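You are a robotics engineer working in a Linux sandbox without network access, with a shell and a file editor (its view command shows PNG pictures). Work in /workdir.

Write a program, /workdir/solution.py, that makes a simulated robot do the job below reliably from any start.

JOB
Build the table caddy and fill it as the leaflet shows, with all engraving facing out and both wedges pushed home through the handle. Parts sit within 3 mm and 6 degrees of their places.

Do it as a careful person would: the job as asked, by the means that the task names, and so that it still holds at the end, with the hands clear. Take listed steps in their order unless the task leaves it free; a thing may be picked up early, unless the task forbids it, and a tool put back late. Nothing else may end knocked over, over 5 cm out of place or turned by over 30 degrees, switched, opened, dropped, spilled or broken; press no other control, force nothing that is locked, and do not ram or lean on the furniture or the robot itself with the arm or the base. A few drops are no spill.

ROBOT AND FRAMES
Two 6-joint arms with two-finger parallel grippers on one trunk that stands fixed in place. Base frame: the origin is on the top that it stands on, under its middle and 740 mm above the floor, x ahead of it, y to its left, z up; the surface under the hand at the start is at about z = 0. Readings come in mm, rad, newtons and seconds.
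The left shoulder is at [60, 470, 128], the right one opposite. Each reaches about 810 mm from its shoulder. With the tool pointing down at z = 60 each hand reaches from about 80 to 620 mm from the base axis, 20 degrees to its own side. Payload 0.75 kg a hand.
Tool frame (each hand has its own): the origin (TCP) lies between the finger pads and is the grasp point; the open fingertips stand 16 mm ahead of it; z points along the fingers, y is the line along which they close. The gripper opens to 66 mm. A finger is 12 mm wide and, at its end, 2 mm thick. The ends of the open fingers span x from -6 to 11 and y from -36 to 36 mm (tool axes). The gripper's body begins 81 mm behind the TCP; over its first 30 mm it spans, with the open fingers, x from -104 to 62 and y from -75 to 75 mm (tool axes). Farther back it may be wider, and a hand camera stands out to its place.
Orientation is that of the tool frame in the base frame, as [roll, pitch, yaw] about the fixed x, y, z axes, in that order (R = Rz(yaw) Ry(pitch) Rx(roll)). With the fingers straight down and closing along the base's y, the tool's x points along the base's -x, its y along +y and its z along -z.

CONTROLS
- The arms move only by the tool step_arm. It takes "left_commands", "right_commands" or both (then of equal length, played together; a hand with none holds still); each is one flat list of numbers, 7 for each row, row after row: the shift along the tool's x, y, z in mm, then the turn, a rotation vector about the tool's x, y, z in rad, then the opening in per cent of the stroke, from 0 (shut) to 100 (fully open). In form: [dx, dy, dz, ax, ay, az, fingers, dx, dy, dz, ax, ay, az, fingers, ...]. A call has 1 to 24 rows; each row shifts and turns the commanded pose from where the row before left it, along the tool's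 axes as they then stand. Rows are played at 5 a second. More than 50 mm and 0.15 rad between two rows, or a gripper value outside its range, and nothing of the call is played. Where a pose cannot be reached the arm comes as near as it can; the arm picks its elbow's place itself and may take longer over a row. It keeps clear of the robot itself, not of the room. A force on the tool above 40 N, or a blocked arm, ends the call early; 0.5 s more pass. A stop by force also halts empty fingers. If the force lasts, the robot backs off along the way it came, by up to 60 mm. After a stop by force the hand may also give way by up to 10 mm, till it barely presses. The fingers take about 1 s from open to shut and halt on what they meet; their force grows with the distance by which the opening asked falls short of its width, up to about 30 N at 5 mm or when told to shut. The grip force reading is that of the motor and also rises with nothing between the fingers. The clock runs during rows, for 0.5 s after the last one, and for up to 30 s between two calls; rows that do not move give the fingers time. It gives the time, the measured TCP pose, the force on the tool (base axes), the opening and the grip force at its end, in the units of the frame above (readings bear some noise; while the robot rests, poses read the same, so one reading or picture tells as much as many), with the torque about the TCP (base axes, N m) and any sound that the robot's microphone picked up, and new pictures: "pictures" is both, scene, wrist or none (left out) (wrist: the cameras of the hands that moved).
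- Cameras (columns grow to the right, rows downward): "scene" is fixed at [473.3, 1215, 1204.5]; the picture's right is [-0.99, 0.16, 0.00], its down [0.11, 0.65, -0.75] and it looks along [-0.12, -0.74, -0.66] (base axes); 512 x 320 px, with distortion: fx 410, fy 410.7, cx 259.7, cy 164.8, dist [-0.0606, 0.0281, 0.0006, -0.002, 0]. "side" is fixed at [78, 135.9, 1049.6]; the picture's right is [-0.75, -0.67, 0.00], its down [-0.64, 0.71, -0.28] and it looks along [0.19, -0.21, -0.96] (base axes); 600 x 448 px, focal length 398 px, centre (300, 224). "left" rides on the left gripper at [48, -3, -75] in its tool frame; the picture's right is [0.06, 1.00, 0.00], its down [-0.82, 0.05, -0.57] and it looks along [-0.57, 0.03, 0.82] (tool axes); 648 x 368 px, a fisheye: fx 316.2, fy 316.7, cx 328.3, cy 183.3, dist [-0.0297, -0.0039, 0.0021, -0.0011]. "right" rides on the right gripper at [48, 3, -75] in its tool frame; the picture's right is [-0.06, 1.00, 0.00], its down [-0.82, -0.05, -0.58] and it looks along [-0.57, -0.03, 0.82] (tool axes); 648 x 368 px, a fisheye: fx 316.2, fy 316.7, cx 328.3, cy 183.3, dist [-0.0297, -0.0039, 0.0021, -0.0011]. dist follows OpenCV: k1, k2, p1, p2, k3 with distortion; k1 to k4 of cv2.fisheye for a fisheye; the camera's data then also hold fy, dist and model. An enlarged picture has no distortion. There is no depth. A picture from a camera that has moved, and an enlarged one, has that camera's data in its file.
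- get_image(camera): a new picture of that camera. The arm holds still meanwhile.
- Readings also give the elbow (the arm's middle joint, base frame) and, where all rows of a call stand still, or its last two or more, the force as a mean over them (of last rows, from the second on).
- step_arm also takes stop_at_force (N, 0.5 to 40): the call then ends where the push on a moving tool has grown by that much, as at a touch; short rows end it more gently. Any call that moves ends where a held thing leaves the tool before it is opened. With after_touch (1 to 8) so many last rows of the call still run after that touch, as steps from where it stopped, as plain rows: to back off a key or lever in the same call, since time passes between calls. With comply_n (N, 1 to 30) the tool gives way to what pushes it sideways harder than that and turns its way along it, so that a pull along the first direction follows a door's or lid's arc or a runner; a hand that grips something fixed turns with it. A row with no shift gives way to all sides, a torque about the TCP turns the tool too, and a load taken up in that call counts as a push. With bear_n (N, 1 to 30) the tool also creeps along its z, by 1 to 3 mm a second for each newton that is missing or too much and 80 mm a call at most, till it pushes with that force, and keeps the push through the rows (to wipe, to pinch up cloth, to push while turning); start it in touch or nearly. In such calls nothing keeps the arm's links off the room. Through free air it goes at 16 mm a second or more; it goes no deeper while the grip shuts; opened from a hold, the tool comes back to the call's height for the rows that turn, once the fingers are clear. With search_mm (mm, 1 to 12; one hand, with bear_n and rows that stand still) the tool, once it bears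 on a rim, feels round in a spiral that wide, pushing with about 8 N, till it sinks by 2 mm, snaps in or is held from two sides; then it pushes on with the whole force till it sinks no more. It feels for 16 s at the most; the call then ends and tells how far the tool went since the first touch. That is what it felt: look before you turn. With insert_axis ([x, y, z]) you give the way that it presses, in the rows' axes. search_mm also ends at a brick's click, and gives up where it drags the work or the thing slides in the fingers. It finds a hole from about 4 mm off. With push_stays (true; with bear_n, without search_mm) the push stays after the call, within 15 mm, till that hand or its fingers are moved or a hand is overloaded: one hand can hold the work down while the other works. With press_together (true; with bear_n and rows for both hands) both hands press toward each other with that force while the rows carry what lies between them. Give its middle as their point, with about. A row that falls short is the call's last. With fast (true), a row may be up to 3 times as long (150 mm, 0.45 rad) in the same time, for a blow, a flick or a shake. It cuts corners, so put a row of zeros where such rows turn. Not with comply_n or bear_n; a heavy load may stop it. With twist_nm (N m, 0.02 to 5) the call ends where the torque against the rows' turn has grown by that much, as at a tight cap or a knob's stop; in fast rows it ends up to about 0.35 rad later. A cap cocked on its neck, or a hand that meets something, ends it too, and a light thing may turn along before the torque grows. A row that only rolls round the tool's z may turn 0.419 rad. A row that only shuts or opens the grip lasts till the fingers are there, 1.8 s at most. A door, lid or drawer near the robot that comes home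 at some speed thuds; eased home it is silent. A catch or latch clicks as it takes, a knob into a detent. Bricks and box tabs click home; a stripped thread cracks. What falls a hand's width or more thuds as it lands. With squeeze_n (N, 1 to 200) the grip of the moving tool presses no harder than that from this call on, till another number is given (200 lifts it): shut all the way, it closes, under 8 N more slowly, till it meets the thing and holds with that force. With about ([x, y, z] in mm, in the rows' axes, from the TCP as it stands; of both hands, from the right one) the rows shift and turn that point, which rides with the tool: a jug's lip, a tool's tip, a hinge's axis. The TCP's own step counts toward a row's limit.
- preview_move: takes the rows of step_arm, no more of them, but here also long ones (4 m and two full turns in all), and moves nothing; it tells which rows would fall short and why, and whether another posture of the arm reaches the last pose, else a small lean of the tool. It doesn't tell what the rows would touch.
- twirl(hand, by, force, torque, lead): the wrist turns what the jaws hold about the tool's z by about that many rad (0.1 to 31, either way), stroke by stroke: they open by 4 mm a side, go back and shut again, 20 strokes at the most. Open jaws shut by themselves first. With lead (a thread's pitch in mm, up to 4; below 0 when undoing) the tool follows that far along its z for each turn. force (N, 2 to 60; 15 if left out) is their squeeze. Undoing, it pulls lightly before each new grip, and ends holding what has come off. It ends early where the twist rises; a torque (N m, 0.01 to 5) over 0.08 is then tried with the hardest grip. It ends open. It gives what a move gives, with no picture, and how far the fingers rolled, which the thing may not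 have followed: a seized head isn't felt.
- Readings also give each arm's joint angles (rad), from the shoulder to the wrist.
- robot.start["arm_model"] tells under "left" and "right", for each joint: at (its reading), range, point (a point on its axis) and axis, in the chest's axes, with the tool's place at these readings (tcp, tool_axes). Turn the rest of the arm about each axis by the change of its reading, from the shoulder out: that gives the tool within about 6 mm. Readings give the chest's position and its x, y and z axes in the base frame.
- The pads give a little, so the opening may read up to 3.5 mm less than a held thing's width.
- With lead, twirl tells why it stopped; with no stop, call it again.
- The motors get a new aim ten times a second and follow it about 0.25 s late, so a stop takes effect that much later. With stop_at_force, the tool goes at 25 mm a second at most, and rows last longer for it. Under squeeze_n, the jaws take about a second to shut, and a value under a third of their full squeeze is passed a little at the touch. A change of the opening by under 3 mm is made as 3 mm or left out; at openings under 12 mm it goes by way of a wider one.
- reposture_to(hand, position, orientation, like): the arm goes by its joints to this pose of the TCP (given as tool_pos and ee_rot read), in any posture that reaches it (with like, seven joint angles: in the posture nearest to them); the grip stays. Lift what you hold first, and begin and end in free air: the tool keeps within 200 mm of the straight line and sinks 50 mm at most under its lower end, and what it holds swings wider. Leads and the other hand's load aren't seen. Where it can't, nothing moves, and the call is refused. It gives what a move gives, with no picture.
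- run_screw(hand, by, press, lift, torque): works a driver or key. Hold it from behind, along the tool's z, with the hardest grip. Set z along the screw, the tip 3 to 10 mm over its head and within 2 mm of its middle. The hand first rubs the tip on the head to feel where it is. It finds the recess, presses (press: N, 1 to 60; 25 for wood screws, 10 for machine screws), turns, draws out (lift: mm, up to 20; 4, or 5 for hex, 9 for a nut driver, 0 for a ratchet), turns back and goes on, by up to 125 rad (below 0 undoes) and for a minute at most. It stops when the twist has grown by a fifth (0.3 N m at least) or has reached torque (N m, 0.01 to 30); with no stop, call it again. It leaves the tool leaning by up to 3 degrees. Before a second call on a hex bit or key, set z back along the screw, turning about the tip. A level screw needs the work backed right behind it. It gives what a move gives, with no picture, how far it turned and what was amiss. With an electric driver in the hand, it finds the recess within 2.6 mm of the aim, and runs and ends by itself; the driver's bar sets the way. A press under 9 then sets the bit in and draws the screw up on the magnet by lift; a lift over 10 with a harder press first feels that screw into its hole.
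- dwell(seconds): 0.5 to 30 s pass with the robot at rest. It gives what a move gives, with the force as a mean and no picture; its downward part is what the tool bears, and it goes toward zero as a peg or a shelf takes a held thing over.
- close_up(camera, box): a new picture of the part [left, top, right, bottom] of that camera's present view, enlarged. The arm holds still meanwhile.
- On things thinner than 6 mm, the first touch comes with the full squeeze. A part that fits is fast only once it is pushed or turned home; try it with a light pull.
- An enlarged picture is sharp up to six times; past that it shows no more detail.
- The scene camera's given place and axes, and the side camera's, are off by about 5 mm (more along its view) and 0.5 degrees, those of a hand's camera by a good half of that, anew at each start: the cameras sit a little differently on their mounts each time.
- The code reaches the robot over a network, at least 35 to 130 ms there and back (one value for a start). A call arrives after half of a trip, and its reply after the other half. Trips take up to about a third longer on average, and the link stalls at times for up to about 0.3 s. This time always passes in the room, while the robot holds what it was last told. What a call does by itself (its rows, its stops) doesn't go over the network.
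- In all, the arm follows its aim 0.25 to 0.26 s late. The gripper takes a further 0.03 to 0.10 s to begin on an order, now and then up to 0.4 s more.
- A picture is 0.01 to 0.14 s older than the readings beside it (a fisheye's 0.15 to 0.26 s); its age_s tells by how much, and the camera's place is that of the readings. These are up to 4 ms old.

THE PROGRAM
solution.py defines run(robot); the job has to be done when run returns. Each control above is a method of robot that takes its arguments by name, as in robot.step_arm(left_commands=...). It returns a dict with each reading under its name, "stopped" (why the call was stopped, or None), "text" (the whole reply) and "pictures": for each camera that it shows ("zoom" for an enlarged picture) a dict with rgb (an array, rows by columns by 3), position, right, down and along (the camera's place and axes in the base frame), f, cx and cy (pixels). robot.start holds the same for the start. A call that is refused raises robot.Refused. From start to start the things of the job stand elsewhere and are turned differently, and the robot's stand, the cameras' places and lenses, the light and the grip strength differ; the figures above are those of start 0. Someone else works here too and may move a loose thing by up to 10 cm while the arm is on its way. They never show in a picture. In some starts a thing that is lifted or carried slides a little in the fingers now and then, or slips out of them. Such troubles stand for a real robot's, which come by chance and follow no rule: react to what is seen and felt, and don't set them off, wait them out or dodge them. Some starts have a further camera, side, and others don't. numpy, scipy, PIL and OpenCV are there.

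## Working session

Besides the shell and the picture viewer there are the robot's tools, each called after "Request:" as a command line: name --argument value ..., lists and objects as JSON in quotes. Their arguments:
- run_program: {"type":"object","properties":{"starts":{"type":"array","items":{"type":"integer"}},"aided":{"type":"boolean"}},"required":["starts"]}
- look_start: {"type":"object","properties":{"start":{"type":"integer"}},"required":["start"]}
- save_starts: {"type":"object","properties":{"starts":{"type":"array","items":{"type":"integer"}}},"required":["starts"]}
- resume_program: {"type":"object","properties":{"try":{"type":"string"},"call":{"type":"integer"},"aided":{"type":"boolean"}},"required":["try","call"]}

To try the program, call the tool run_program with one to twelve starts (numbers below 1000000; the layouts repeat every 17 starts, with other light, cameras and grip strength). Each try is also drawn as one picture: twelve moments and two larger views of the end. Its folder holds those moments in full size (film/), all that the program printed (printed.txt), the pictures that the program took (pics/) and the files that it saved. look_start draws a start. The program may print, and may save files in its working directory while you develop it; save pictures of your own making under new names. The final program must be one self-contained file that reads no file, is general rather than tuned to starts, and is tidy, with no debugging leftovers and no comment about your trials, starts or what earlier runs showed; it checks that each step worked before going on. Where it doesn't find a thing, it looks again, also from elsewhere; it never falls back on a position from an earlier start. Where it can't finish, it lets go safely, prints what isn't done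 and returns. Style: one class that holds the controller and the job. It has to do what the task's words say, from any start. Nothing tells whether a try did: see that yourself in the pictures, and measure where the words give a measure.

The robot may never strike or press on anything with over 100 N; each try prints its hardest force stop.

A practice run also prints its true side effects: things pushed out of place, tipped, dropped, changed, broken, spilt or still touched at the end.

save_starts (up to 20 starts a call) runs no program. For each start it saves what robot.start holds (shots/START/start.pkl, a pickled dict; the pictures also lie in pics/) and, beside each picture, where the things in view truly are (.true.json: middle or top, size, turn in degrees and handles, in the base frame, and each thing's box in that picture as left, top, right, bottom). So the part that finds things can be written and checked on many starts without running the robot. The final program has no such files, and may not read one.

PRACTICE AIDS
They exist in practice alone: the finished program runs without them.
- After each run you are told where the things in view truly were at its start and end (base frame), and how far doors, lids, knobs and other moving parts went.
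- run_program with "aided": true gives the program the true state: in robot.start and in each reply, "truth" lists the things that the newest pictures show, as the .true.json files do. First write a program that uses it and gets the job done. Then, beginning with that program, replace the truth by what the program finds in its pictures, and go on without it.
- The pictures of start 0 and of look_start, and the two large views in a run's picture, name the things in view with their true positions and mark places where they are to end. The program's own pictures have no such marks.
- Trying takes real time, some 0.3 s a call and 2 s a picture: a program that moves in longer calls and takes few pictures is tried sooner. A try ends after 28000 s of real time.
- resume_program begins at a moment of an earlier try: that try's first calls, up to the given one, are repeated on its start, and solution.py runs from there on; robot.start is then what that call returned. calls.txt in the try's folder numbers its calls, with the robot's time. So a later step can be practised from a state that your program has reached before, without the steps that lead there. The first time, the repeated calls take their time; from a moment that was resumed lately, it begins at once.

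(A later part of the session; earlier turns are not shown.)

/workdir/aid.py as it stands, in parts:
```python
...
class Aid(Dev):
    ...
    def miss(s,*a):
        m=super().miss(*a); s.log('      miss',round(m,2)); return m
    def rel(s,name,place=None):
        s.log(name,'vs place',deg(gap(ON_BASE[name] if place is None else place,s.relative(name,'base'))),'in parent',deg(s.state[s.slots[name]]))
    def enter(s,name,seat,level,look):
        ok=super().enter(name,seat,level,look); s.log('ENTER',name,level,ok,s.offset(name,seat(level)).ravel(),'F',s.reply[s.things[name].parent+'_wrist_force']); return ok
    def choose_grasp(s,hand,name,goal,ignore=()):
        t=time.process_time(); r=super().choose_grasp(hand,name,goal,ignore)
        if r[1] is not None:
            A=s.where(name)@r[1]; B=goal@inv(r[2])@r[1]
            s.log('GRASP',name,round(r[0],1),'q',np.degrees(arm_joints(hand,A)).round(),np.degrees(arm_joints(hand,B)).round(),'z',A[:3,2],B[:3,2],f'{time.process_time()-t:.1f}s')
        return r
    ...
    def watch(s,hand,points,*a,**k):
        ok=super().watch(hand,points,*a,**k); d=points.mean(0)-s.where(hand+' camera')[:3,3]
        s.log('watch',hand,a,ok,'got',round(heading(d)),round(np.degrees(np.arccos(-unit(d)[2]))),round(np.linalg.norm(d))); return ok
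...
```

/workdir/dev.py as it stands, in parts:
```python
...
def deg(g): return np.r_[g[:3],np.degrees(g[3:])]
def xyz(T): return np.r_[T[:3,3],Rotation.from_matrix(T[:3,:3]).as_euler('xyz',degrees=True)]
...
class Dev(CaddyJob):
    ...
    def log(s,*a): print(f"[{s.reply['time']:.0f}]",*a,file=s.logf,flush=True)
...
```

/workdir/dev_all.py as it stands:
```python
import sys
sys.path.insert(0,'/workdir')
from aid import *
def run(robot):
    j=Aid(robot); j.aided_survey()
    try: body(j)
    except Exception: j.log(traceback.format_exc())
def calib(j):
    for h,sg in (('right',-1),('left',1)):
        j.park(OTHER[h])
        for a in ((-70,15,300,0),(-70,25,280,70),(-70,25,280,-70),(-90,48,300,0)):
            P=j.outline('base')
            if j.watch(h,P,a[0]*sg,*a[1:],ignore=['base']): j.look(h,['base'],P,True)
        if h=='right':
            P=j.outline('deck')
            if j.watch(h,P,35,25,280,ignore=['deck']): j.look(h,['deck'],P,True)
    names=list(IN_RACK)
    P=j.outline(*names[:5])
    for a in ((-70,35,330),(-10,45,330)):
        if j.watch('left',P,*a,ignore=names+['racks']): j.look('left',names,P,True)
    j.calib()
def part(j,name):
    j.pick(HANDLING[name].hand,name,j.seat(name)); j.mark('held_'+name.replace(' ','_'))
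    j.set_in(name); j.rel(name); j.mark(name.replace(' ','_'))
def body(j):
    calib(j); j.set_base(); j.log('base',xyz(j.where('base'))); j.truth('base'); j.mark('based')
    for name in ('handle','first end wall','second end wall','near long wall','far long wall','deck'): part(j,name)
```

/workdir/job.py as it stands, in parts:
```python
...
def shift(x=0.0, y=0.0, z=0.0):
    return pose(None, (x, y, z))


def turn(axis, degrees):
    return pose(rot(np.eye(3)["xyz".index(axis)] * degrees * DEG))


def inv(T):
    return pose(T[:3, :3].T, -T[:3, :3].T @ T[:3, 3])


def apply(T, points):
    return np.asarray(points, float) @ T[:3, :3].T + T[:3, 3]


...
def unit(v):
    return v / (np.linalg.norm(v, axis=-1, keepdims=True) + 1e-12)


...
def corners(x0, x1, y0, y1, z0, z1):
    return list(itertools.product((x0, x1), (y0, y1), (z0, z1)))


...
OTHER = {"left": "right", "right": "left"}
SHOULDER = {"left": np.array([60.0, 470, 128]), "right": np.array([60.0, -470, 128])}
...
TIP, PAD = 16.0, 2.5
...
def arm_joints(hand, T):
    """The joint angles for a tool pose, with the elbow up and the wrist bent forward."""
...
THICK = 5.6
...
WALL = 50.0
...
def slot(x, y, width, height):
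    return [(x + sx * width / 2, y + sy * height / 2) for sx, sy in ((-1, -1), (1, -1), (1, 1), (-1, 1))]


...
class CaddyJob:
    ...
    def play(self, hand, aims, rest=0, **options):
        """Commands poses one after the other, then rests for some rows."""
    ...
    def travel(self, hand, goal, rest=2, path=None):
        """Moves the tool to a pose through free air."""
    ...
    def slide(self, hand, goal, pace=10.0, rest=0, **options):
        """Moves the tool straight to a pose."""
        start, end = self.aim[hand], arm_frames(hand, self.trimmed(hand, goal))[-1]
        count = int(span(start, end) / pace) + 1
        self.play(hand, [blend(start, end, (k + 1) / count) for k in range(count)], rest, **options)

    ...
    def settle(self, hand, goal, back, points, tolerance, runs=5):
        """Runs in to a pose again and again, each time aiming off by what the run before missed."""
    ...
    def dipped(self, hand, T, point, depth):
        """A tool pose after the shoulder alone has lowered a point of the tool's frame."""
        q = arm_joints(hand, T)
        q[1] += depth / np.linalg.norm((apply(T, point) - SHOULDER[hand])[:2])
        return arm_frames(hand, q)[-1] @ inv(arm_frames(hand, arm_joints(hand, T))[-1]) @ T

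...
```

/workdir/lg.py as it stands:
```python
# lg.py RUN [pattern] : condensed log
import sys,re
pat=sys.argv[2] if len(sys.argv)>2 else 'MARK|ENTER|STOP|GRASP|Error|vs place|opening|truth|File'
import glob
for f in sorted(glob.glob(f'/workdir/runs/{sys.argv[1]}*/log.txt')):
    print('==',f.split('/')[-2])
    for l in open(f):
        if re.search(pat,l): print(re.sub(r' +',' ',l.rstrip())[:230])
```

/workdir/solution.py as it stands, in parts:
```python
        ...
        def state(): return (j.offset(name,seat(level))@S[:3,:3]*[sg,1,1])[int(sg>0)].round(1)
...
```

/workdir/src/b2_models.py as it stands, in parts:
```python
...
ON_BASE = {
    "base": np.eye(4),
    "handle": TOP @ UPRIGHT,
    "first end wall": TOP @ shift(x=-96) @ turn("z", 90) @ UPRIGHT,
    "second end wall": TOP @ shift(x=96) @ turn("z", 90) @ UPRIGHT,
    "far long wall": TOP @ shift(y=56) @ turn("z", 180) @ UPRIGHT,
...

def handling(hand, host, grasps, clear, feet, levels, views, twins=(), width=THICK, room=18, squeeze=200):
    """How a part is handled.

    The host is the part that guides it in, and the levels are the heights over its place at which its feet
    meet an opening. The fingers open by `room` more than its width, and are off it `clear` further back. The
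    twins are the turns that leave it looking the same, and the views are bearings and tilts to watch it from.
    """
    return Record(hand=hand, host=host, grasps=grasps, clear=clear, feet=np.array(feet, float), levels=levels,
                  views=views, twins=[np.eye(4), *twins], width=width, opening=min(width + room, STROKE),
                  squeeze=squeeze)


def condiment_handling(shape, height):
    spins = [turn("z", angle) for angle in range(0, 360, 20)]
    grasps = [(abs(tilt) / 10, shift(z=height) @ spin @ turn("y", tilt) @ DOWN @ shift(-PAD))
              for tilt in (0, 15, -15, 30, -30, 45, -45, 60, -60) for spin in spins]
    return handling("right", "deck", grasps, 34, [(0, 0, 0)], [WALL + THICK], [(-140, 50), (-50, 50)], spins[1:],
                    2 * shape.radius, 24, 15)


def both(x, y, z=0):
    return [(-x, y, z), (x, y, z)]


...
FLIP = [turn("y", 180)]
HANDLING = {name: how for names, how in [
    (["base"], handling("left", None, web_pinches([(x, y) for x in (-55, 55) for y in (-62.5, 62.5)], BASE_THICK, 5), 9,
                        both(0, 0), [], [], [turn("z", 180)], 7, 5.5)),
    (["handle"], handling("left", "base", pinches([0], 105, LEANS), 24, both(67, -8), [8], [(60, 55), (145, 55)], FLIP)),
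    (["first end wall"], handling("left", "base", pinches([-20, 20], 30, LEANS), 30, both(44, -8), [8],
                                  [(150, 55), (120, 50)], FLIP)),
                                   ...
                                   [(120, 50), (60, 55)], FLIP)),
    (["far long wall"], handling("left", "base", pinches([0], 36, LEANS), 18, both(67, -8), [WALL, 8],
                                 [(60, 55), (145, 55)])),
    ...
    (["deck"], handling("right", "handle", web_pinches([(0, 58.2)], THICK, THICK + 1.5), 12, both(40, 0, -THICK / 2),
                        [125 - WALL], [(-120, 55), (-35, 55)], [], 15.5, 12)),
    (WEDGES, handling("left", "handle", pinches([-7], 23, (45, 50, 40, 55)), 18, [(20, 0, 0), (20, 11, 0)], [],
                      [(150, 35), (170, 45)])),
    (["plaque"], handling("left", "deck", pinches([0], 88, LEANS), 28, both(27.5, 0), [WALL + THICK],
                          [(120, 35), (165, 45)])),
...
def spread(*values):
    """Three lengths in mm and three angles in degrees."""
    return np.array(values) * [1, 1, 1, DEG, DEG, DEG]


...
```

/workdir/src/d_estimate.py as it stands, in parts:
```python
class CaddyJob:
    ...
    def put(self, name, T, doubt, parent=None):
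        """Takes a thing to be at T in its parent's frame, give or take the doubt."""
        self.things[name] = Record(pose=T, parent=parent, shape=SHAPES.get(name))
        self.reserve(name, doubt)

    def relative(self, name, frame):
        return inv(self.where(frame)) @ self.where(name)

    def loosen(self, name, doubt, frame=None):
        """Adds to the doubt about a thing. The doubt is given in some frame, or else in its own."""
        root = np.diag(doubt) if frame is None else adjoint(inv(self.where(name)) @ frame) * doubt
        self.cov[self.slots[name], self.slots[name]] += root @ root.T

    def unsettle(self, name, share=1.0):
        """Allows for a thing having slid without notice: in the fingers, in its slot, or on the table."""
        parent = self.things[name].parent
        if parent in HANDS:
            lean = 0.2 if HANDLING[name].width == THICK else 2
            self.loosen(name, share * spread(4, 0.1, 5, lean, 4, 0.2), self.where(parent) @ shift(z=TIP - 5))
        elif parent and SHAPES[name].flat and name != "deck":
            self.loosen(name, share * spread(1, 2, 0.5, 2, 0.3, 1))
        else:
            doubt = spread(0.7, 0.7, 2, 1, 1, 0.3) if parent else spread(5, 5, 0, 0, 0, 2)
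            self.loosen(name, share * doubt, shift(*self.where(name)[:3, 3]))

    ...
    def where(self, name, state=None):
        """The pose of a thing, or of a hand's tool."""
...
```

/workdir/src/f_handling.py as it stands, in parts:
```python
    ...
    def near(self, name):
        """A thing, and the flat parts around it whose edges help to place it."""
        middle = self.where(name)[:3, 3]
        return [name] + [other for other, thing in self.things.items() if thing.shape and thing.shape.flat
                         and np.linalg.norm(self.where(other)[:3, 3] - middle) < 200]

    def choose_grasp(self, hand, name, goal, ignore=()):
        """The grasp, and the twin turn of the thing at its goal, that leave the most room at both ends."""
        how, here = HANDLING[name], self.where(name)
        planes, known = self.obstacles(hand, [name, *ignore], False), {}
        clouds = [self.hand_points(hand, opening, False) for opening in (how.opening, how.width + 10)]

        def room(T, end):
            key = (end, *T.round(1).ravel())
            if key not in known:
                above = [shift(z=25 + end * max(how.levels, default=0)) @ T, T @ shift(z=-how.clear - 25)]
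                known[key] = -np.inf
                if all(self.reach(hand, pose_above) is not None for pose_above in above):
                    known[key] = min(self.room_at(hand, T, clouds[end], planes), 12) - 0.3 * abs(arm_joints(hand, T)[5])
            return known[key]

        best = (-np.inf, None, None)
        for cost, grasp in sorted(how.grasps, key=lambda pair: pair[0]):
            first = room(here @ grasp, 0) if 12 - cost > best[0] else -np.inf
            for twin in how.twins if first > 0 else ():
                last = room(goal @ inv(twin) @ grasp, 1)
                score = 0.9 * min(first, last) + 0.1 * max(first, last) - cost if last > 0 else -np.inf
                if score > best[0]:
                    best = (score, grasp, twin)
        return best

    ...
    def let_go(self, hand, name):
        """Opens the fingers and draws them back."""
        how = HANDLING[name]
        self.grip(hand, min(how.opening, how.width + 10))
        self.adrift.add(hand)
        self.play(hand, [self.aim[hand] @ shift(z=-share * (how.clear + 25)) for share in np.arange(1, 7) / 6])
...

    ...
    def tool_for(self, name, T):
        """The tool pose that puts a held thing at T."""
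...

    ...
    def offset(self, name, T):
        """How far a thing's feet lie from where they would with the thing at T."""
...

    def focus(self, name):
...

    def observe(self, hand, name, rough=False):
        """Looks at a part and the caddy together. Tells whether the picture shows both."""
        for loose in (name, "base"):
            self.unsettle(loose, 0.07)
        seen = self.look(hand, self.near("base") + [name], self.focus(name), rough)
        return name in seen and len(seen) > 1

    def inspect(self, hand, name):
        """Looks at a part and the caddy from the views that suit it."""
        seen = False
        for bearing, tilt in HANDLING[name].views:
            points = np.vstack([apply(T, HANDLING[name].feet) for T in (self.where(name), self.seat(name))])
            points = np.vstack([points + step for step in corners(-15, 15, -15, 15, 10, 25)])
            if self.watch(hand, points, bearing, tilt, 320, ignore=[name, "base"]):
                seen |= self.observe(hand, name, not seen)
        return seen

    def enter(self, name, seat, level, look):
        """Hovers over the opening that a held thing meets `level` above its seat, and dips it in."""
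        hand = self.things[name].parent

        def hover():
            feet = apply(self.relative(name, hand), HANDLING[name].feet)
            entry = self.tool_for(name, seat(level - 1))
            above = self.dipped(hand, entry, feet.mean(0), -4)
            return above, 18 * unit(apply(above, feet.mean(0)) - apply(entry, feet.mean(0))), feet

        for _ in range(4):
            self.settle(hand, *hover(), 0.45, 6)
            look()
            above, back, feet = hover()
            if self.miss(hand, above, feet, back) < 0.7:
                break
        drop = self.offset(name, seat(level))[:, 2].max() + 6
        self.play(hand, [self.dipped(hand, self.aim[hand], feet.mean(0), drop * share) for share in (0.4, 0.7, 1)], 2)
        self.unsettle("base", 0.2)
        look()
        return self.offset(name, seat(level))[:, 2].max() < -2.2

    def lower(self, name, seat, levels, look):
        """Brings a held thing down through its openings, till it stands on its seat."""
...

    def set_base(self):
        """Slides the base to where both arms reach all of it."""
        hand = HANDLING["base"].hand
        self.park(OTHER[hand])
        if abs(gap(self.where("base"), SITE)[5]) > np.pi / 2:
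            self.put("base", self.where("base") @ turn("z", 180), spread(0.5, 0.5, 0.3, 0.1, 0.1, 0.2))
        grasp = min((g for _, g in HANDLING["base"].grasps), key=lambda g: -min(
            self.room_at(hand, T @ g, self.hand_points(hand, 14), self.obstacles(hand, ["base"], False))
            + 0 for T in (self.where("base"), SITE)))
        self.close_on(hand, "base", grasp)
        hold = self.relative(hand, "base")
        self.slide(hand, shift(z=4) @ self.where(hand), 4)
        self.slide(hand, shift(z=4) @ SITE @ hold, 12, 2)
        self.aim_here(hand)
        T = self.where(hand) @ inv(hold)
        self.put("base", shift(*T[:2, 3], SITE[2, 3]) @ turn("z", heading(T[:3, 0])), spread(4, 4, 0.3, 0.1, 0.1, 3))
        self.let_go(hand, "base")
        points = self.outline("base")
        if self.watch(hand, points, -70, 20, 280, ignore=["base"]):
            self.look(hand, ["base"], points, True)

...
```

```bash
cd /workdir
python3 - <<'EOF'
def sub(path, old, new, count=1):
    s=open(path).read()
    assert old in s, (path, old)
    open(path,'w').write(s.replace(old,new,count))
f='src/f_handling.py'
s=open(f).read()
a=s.index('    def observe('); b=s.index('    def set_base(')
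s=s[:a]+'''    def observe(self, hand, name, rough=False):
        """Looks at a part and the caddy together. Tells whether the picture shows both."""
        for loose in (name, "base"):
            self.unsettle(loose, 0.05)
        if self.things[name].parent == OTHER[hand]:
            self.look(OTHER[hand], self.near("base") + [name], self.focus(name), rough)
        seen = self.look(hand, self.near("base") + [name], self.focus(name), rough)
        return name in seen and len(seen) > 1

    def inspect(self, hand, name):
        """Looks at a part and the caddy from the views that suit it."""
        seen = False
        for bearing, tilt in HANDLING[name].views:
            points = np.vstack([apply(T, HANDLING[name].feet) for T in (self.where(name), self.seat(name))])
            points = np.vstack([points + step for step in corners(-15, 15, -15, 15, 10, 25)])
            if self.watch(hand, points, bearing, tilt, 320, ignore=[name, "base"]):
                seen |= self.observe(hand, name, not seen)
        return seen

    def enter(self, name, seat, level, tilt, look):
        """Gets a held thing into the opening that it meets `level` above its seat.

        A tab has next to no play along its slot. So the plate is tilted till one corner leads, that corner is
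        dipped in, and the plate is slid to the slot's end, where it drops.
        """
        hand, feet = self.things[name].parent, HANDLING[name].feet
        low = feet.mean(0) if not tilt else feet[int(tilt > 0)]
        lean = shift(-0.28 * tilt) @ shift(*low) @ turn("z", -tilt) @ shift(*-low)
        onward = np.sign(tilt) * seat(0)[:3, 0]

        def hover():
            entry, foot = self.tool_for(name, seat(level - 1) @ lean), apply(self.relative(name, hand), low)
            above = self.dipped(hand, entry, foot, -4)
            return above, 18 * unit(apply(above, foot) - apply(entry, foot)), apply(self.relative(name, hand), feet)

        def lead():
            return apply(self.where(name), low) - apply(seat(level), low)

        def dip(depth):
            foot = apply(self.relative(name, hand), low)
            self.play(hand, [self.dipped(hand, self.aim[hand], foot, depth * share) for share in (0.4, 0.7, 1)], 1)

        for _ in range(3):
            self.settle(hand, *hover(), 0.65, 6)
            look()
            above, back, points = hover()
            if self.miss(hand, above, points, back) < 0.85:
                break
        touch = 0.3 + 0.25 * abs(tilt)
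        for _ in range(3):
            if lead()[2] + touch > 0.6:
                dip(lead()[2] + touch)
        for _ in range(6):
            if tilt and lead()[2] > -3.2 and lead() @ onward < 0.6:
                self.play(hand, [shift(*step * onward) @ self.aim[hand] for step in (1.5, 3)])
        if lead()[2] > -3.2:
            dip(5)
        look(True)
        return lead()[2] < -2.3

    def sink(self, name, seat, level, look):
        """Lowers a thing that has entered its opening, and tells whether it got down to a level."""
        for push in (1, 3, 4):
            self.slide(self.things[name].parent, self.tool_for(name, seat(level - push)), 4, 2)
            look(True)
            if self.offset(name, seat(level))[:, 2].max() < (3 if level else 1):
                break
        return self.offset(name, seat(level))[:, 2].max() < (6 if level else 3)

    def lower(self, name, seat, stages, look):
        """Brings a held thing down through its openings, till it stands on its seat."""
        hand = self.things[name].parent
        side = np.sign(seat(0)[:3, 0] @ (SHOULDER[hand] - seat(0)[:3, 3]))
        for (level, tilt), (below, _) in zip(stages, [*stages[1:], (-8, 0)]):
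            for attempt in range(10):
                if (self.enter(name, seat, level, tilt * side * (-1) ** attempt, look)
                        and self.sink(name, seat, below + 8, look)):
                    break
            else:
                raise RuntimeError(f"the {name} doesn't go in")

    def set_in(self, name):
        """Puts a held part into the caddy from above."""
        hand, how = self.things[name].parent, HANDLING[name]

        def seat(level):
            upward = self.where(how.host) @ inv(ON_BASE[how.host])
            return shift(*level * upward[:3, 2]) @ self.seat(name)

        def look(touched=False):
            for loose in (name, "base") if touched else ():
                self.unsettle(loose, 0.35)
            self.observe(OTHER[hand], name, touched)

        self.travel(hand, self.tool_for(name, seat(how.stages[0][0] + 25)))
        if not self.inspect(OTHER[hand], name):
            raise RuntimeError(f"the {name} isn't seen in the hand")
        self.lower(name, seat, how.stages, look)
        self.let_go(hand, name)
        self.put(name, ON_BASE[name], np.zeros(6), "base")
        self.unsettle(name)
        look(True)

'''+s[b:]
s=s.replace('max(how.levels, default=0)','max(how.stages, default=(0,))[0]')
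s=s.replace('''- 0.3 * abs(arm_joints(hand, T)[5])
''','''- 0.1 * arm_joints(hand, T)[5] ** 2
''')
s=s.replace("for twin in how.twins if first > 0 else ():","for twin in how.twins if first > 2 else ():").replace("- cost if last > 0 else","- cost if last > 2 else")
open(f,'w').write(s)
m='src/b2_models.py'
s=open(m).read()
s=s.replace('feet, levels, views','feet, stages, views').replace('levels=levels','stages=stages')
s=s.replace('''and the levels are the heights over its place at which its feet
    meet an opening.''','''and each stage is a height over its place at which its feet meet
    an opening, with the tilt to enter by.''')
s=s.replace('[WALL + THICK], [(-140','[(WALL + THICK, 0)], [(-140').replace(', [8], [(60, 55), (145, 55)], FLIP',', [(8, 6.5)], [(60, 55), (145, 55)], FLIP').replace('both(44, -8), [8],','both(44, -8), [(8, 6.5)],')
s=s.replace('[WALL, 8],','[(WALL + 8, 0), (8, 1.5)],').replace('[125 - WALL]','[(125 - WALL, 0)]').replace('both(27.5, 0), [WALL + THICK]','both(27.5, 0), [(WALL + THICK, 4)]')
s=s.replace('(WALL + 8, 0)','(WALL, 0)')
open(m,'w').write(s)
sub('src/d_estimate.py','''            lean = 0.2 if HANDLING[name].width == THICK else 2
            self.loosen(name, share * spread(4, 0.1, 5, lean, 4, 0.2), self.where(parent) @ shift(z=TIP - 5))
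''','''            self.loosen(name, share * spread(4, 0.2, 5, 1.5, 4, 0.6), self.where(parent) @ shift(z=TIP - 8))
''')
s=open('aid.py').read()
a=s.index('    def enter('); b=s.index('    def choose_grasp(')
s=s[:a]+'''    def enter(s,name,seat,level,tilt,look):
        ok=super().enter(name,seat,level,tilt,look); s.log('ENTER',name,level,tilt,ok,s.offset(name,seat(level)).ravel().round(1),'F',s.reply[s.things[name].parent+'_wrist_force']); return ok
    def sink(s,name,seat,level,look):
        ok=super().sink(name,seat,level,look); s.log('SINK',name,level,ok,s.offset(name,seat(level)).ravel().round(1),'F',s.reply[s.things[name].parent+'_wrist_force'],'base',xyz(s.where('base'))[[0,1,5]].round()); return ok
'''+s[b:]
open('aid.py','w').write(s)
s=open('lg.py').read().replace("'MARK|ENTER|STOP|GRASP|Error|vs place|opening|truth|File'","'ENTER|SINK|STOP|Error|vs place|File'")
open('lg.py','w').write(s)
sub('aid.py',"s.relative(name,'base'))),'in parent',deg(s.state[s.slots[name]]))","s.relative(name,'base'))).round(1))")
EOF
python3 build.py; cp dev_all.py solution.py; grep -n "stages\|6.5" src/b2_models.py | head -20
```

```text
86:def handling(hand, host, grasps, clear, feet, stages, views, twins=(), width=THICK, room=18, squeeze=200):
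93:    return Record(hand=hand, host=host, grasps=grasps, clear=clear, feet=np.array(feet, float), stages=stages,
115:    (["handle"], handling("left", "base", pinches([0], 105, LEANS), 24, both(67, -8), [(8, 6.5)], [(60, 55), (145, 55)], FLIP)),
116:    (["first end wall"], handling("left", "base", pinches([-20, 20], 30, LEANS), 30, both(44, -8), [(8, 6.5)],
118:    (["second end wall"], handling("left", "base", pinches([-20, 20], 30, LEANS), 30, both(44, -8), [(8, 6.5)],
```

Request:
run_program --starts '[0,3,14]' --aided true

```text
start 0: the program ran to its end; ended at 801 s after 494 calls; force stops 0; side effects: tc side1 is still touched; tc handle is still touched; picture: runs/031_start0/film.png
truly, at the start (base frame, mm): caddy base middle [244.0, -34.0, 5.0], turned 148.0 degrees; caddy end wall middle [240.0, 245.0, 40.0], turned -90.0 degrees; engraved caddy wall middle [350.0, 245.0, 37.0], turned -90.0 degrees; caddy end wall middle [295.0, 245.0, 40.0], turned -90.0 degrees; engraved caddy wall middle [405.0, 245.0, 37.0], turned -90.0 degrees; caddy handle middle [460.0, 245.0, 75.0], turned -90.0 degrees; ketchup bottle middle [156.0, -211.0, 73.0], turned -103.0 degrees; mustard bottle middle [430.0, -214.0, 73.0], turned -83.0 degrees; salt shaker middle [242.0, -450.0, 44.0], turned 36.0 degrees; pepper shaker middle [558.0, -278.0, 44.0], turned 161.0 degrees; toothpick dispenser middle [518.0, -362.0, 44.0], turned -139.0 degrees; caddy deck middle [315.0, -290.0, 23.0], turned -90.0 degrees; caddy wedge middle [445.0, -102.0, 24.0], turned -90.0 degrees; menu plaque middle [445.0, 50.0, 64.0], turned -90.0 degrees; caddy leaflet middle [600.0, 28.0, 133.0], turned -91.0 degrees
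truly, at the end (base frame, mm): caddy base middle [236.0, 5.0, 5.0], turned -172.0 degrees; caddy end wall middle [333.0, 18.0, 34.0], turned -82.0 degrees; engraved caddy wall middle [350.0, 245.0, 37.0], turned -90.0 degrees; caddy end wall middle [141.0, -8.0, 34.0], turned -82.0 degrees; engraved caddy wall middle [230.0, 59.0, 41.0], turned -173.0 degrees; caddy handle middle [237.0, 3.0, 69.0], turned 8.0 degrees; ketchup bottle middle [156.0, -211.0, 73.0], turned -103.0 degrees; mustard bottle middle [430.0, -214.0, 73.0], turned -83.0 degrees; salt shaker middle [242.0, -450.0, 44.0], turned 36.0 degrees; pepper shaker middle [558.0, -278.0, 44.0], turned 161.0 degrees; toothpick dispenser middle [518.0, -362.0, 44.0], turned -139.0 degrees; caddy deck middle [315.0, -290.0, 23.0], turned -90.0 degrees; caddy wedge middle [445.0, -37.0, 24.0], turned -90.0 degrees; caddy wedge middle [445.0, -102.0, 24.0], turned -90.0 degrees; menu plaque middle [445.0, 50.0, 64.0], turned -90.0 degrees; caddy leaflet middle [600.0, 28.0, 133.0], turned -91.0 degrees

start 3: the program ran to its end; ended at 657 s after 392 calls; force stops 0; side effects: tc handle is still touched; picture: runs/031_start3/film.png
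truly, at the start (base frame, mm): caddy base middle [194.0, -79.0, 5.0], turned -29.0 degrees; caddy end wall middle [190.0, 195.0, 40.0], turned -90.0 degrees; engraved caddy wall middle [300.0, 195.0, 37.0], turned -90.0 degrees; caddy end wall middle [245.0, 195.0, 40.0], turned -90.0 degrees; engraved caddy wall middle [355.0, 195.0, 37.0], turned -90.0 degrees; caddy handle middle [410.0, 195.0, 75.0], turned -90.0 degrees; ketchup bottle middle [201.0, -594.0, 73.0], turned -132.0 degrees; mustard bottle middle [383.0, -552.0, 73.0], turned 131.0 degrees; salt shaker middle [566.0, -514.0, 44.0], turned 27.0 degrees; pepper shaker middle [414.0, -239.0, 44.0], turned 66.0 degrees; toothpick dispenser middle [531.0, -310.0, 44.0], turned -9.0 degrees; caddy deck middle [265.0, -340.0, 23.0], turned -90.0 degrees; caddy wedge middle [395.0, -87.0, 24.0], turned -90.0 degrees; caddy wedge middle [395.0, -152.0, 24.0], turned -90.0 degrees; menu plaque middle [395.0, 0.0, 64.0], turned -90.0 degrees; folded orange t-shirt middle [279.0, 833.0, 52.0], turned -90.0 degrees
truly, at the end (base frame, mm): caddy base middle [213.0, 16.0, 5.0], turned -6.0 degrees; caddy end wall middle [309.0, 6.0, 34.0], turned -96.0 degrees; engraved caddy wall middle [300.0, 195.0, 37.0], turned -90.0 degrees; caddy end wall middle [118.0, 25.0, 34.0], turned -96.0 degrees; engraved caddy wall middle [219.0, 72.0, 31.0], turned 174.0 degrees; caddy handle middle [213.0, 14.0, 69.0], turned -6.0 degrees; ketchup bottle middle [201.0, -594.0, 73.0], turned -132.0 degrees; mustard bottle middle [383.0, -552.0, 73.0], turned 131.0 degrees; salt shaker middle [566.0, -514.0, 44.0], turned 27.0 degrees; pepper shaker middle [414.0, -239.0, 44.0], turned 66.0 degrees; toothpick dispenser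 middle [531.0, -310.0, 44.0], turned -9.0 degrees; caddy deck middle [265.0, -340.0, 23.0], turned -90.0 degrees; caddy wedge middle [395.0, -87.0, 24.0], turned -90.0 degrees; caddy wedge middle [395.0, -152.0, 24.0], turned -90.0 degrees; menu plaque middle [395.0, 0.0, 64.0], turned -90.0 degrees; caddy leaflet middle [559.0, -31.0, 133.0], turned -89.0 degrees

start 14: the program ran to its end; ended at 239 s after 123 calls; force stops 0; side effects: tc end1 is still touched; picture: runs/031_start14/film.png
truly, at the start (base frame, mm): caddy base middle [205.0, -32.0, 5.0], turned -122.0 degrees; caddy end wall middle [240.0, 245.0, 40.0], turned -90.0 degrees; engraved caddy wall middle [350.0, 245.0, 37.0], turned -90.0 degrees; caddy end wall middle [295.0, 245.0, 40.0], turned -90.0 degrees; engraved caddy wall middle [405.0, 245.0, 37.0], turned -90.0 degrees; caddy handle middle [460.0, 245.0, 75.0], turned -90.0 degrees; ketchup bottle middle [599.0, -408.0, 73.0], turned -123.0 degrees; mustard bottle middle [427.0, -210.0, 73.0], turned 170.0 degrees; salt shaker middle [516.0, -280.0, 44.0], turned -1.0 degrees; pepper shaker middle [292.0, -569.0, 44.0], turned 107.0 degrees; toothpick dispenser middle [267.0, -444.0, 44.0], turned -74.0 degrees; caddy deck middle [315.0, -290.0, 23.0], turned -90.0 degrees; caddy wedge middle [445.0, -37.0, 24.0], turned -90.0 degrees; caddy wedge middle [445.0, -102.0, 24.0], turned -90.0 degrees; menu plaque middle [445.0, 50.0, 64.0], turned -90.0 degrees; caddy leaflet middle [593.0, 41.0, 133.0], turned -95.0 degrees
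truly, at the end (base frame, mm): caddy base middle [228.0, 13.0, 5.0], turned -177.0 degrees; caddy end wall middle [324.0, 18.0, 34.0], turned -87.0 degrees; engraved caddy wall middle [350.0, 245.0, 37.0], turned -90.0 degrees; caddy end wall middle [292.0, 252.0, 56.0], turned -90.0 degrees; engraved caddy wall middle [405.0, 245.0, 37.0], turned -90.0 degrees; caddy handle middle [227.0, 13.0, 69.0], turned 3.0 degrees; ketchup bottle middle [599.0, -408.0, 73.0], turned -123.0 degrees; mustard bottle middle [427.0, -210.0, 73.0], turned 170.0 degrees; salt shaker middle [516.0, -280.0, 44.0], turned -1.0 degrees; pepper shaker middle [292.0, -569.0, 44.0], turned 107.0 degrees; toothpick dispenser middle [267.0, -444.0, 44.0], turned -74.0 degrees; caddy deck middle [315.0, -290.0, 23.0], turned -90.0 degrees; caddy wedge middle [445.0, -37.0, 24.0], turned -90.0 degrees; caddy wedge middle [445.0, -102.0, 24.0], turned -90.0 degrees; menu plaque middle [445.0, 50.0, 64.0], turned -90.0 degrees; caddy leaflet middle [593.0, 41.0, 133.0], turned -95.0 degrees
```

```bash
cd /workdir && python3 lg.py 031 | cut -c1-150
```

```text
== 031_start0
[144] ENTER handle 8 6.5 True [-0.8 0. 11.1 0.1 0.3 -3.6] F [-1.1, 2.4, 0.4]
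[148] SINK handle 0 True [-0.4 0.4 -0.5 -0.4 0.1 -0.2] F [-1.7, 6.9, 1.7] base [236. 7. 180.]
[154] handle vs place [ 0. -0.3 -0. -0.1 0.1 0. ]
[222] ENTER first end wall 8 -6.5 True [-0.1 -0.5 -5.5 -0.9 0. 4. ] F [-1.7, 2.3, 1.9]
[225] SINK first end wall 0 True [ 0.1 0.2 0.2 -0.2 0.2 0.9] F [-4.2, 2.9, 3.8] base [ 235. 8. -180.]
[232] first end wall vs place [-0.1 0. -0. 0.1 -0. -0. ]
[298] ENTER second end wall 8 -6.5 False [-2.4 6.1 0.2 -1.8 6.6 9. ] F [-1.2, -0.7, 9.8]
[338] ENTER second end wall 8 6.5 False [-1.9 -5. 2.1 -4.2 -5. -0.3] F [-0.8, 7.0, 4.6]
[383] ENTER second end wall 8 -6.5 False [-0.2 0.6 -1.3 0.1 1.4 9.9] F [1.1, -4.5, 5.4]
[406] ENTER second end wall 8 6.5 True [ 0.3 0.4 5.9 0.2 1. -3.9] F [-1.2, 3.7, 1.5]
[412] SINK second end wall 0 True [0.5 0.7 0.1 0.8 0.7 0.8] F [-0.8, 3.2, 4.7] base [ 255. -1. -178.]
[420] second end wall vs place [-0. -0.1 0.1 -0.2 0.1 -0.2]
[470] ENTER near long wall 50.0 0.0 True [-1.4 2.4 -7.8 -1.4 3. -6.5] F [-2.5, 2.9, -0.2]
[474] SINK near long wall 16 True [-0.4 0.8 -2.5 -0.4 1.4 -2.4] F [1.6, -2.4, 0.2] base [ 257. -1. -178.]
[501] ENTER near long wall 8 1.5 False [-0.8 0.1 -1.7 -0.8 0.6 -1.4] F [7.9, -3.4, 5.2]
[522] ENTER near long wall 8 -1.5 True [ 0.2 -0.6 -2.4 0.2 1.5 1.6] F [-8.0, 7.0, 2.3]
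[530] SINK near long wall 0 False [ 0.4 0.1 3.1 0.4 -0.1 4.2] F [2.2, 0.1, 13.8] base [ 252. 1. -177.]
[555] ENTER near long wall 8 1.5 True [ 1.3 0.9 1.4 1.5 -1. -2.6] F [8.3, -6.2, 4.4]
[563] SINK near long wall 0 False [ 0.6 -2.2 7.4 0.6 -1.5 3.8] F [-0.6, 1.9, 11.3] base [ 251. 1. -176.]
[582] ENTER near long wall 8 -1.5 True [ 0.3 -1.3 -2.4 0.2 0.7 1.4] F [-6.8, 5.1, 0.4]
[592] SINK near long wall 0 False [ 0.2 -0.4 0.7 0.4 -1.2 7.8] F [3.1, -0.5, 14.0] base [ 251. 1. -177.]
[628] ENTER near long wall 8 1.5 False [ 0.6 -1.1 0.7 0.6 -0.9 -1.2] F [6.6, -2.9, 6.5]
[664] ENTER near long wall 8 -1.5 False [ 2.5 -2.3 -0.2 2.4 -0.6 1.5] F [-5.5, 3.4, 7.8]
[696] ENTER near long wall 8 1.5 False [-1.7 4.2 0.3 -1.3 0.6 0.2] F [6.6, 1.2, 7.0]
[756] ENTER near long wall 8 -1.5 False [ 2.8 -3. -0.2 2.6 -1.6 1.6] F [-6.2, 5.3, 10.0]
[770] ENTER near long wall 8 1.5 False [-1.2 -0.1 0.6 -1.2 -0.2 0.2] F [7.5, -2.6, 9.0]
[801] ENTER near long wall 8 -1.5 False [ 3.2 -3.3 -0.2 2.9 -0.9 0.9] F [-7.0, 5.6, 11.2]
 File "solution.py", line 6, in run
 File "solution.py", line 27, in body
 File "solution.py", line 24, in part
 File "/workdir/job.py", line 1272, in set_in
 File "/workdir/job.py", line 1254, in lower
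 raise RuntimeError(f"the {name} doesn't go in")
RuntimeError: the near long wall doesn't go in
== 031_start14
[145] ENTER handle 8 6.5 True [-0.7 0.5 11.2 0.2 0.2 -4. ] F [1.0, -2.6, 1.3]
[149] SINK handle 0 True [-0.4 0.4 -0.4 -0.4 0.3 -0.4] F [-1.6, 6.8, 2.7] base [ 227. 8. -177.]
[154] handle vs place [ 0. -0.2 0. -0.1 0.1 -0. ]
[207] ENTER first end wall 8 -6.5 True [-0.2 -0.1 -3.9 -0.5 0.5 6.1] F [4.4, -5.5, 1.1]
[211] SINK first end wall 0 True [ 0.1 -0.3 -0.1 -0.1 -0.3 -0.1] F [-4.3, 8.7, 5.8] base [ 227. 11. -177.]
[217] first end wall vs place [-0.1 0.1 0. 0.1 0.1 -0.1]
 File "solution.py", line 6, in run
 File "solution.py", line 27, in body
 File "solution.py", line 24, in part
 File "/workdir/job.py", line 1269, in set_in
 File "/workdir/job.py", line 984, in travel
 raise RuntimeError(f"no free way for the {hand} arm")
RuntimeError: no free way for the left arm
== 031_start3
[155] ENTER handle 8 6.5 True [-0.9 0.7 11.9 0.1 0.3 -4.1] F [1.6, -2.5, 1.0]
[159] SINK handle 0 True [-0.3 0.3 -0.4 -0.3 -0. -0.4] F [-2.2, 3.0, 3.8] base [223. 5. 177.]
[164] handle vs place [ 0.1 -0.3 0.1 -0.1 0.1 0. ]
[237] ENTER first end wall 8 -6.5 True [ 0. -0.5 -4.1 -1. 0.1 5.5] F [4.2, -5.4, 1.6]
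[244] SINK first end wall 0 True [ 0.2 -0.3 0.3 0.1 -0.3 0.8] F [-2.4, 1.8, 5.4] base [222. 8. 177.]
[251] first end wall vs place [-0.2 -0.1 0. 0.2 0.1 -0.1]
[311] ENTER second end wall 8 -6.5 True [-0.1 -0.3 -6.3 1. 0.2 3.2] F [1.3, -7.0, 0.1]
[316] SINK second end wall 0 True [-0.2 0.2 0.2 0.3 0.1 -0.1] F [-0.2, 8.4, 6.2] base [222. 10. 176.]
[322] second end wall vs place [ 0.1 0.1 -0. 0.1 0.2 0. ]
[384] ENTER near long wall 50.0 0.0 True [-0.5 0.9 -6.7 -0.5 0.9 -5.9] F [0.2, 1.5, -0.3]
[388] SINK near long wall 16 True [-0.5 -0.6 -1. -0.4 -0.1 -0.9] F [0.5, -0.2, 2.1] base [223. 11. 176.]
[403] ENTER near long wall 8 1.5 False [-0.7 -0.3 0.6 -0.7 -0.2 -1.3] F [0.9, 1.8, 4.2]
[423] ENTER near long wall 8 -1.5 True [ 0.1 -0.2 -3.9 0.3 1.1 0.5] F [-5.3, 6.8, 0.5]
[433] SINK near long wall 0 False [0.6 0.4 2.3 0.6 0.2 4.1] F [2.0, 0.8, 14.2] base [224. 10. 175.]
[459] ENTER near long wall 8 1.5 False [ 0.3 1.4 0.8 0.2 -0.3 -1.7] F [5.9, -0.9, 6.9]
[497] ENTER near long wall 8 -1.5 True [ 0.3 -1.2 -3.6 0.4 -1.1 1.1] F [-6.7, 7.3, 5.9]
[507] SINK near long wall 0 False [-0.5 0.3 1.2 -0.4 -0.1 7. ] F [2.1, 1.7, 14.8] base [223. 10. 175.]
[529] ENTER near long wall 8 1.5 False [-0.1 1.2 0.8 -0.2 -0.5 -1.8] F [6.2, -0.9, 7.4]
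[564] ENTER near long wall 8 -1.5 True [ 0.2 -1.4 -3. 0.2 -2.2 2.3] F [-6.1, 6.5, 8.7]
[574] SINK near long wall 0 False [-0.3 -0.8 1.3 -0.3 -2.7 8.7] F [2.3, 0.2, 15.8] base [221. 12. 174.]
[598] ENTER near long wall 8 1.5 False [-0.3 0.8 0.6 -0.3 -0.1 -1.9] F [5.3, -0.9, 7.8]
[635] ENTER near long wall 8 -1.5 True [-0.3 -0.5 -3.6 -0.1 0.4 0.2] F [-4.0, 3.8, 0.8]
[645] SINK near long wall 0 True [ 0.1 -0.9 1.9 0.1 -1.4 2.8] F [0.6, 1.3, 14.6] base [216. 16. 175.]
[652] near long wall vs place [-0.4 -0.3 0. 0.1 0. 0.1]
 File "solution.py", line 6, in run
 File "solution.py", line 27, in body
 File "solution.py", line 23, in part
 File "/workdir/job.py", line 1151, in pick
 raise RuntimeError(f"no room to handle the {name}")
RuntimeError: no room to handle the far long wall
```

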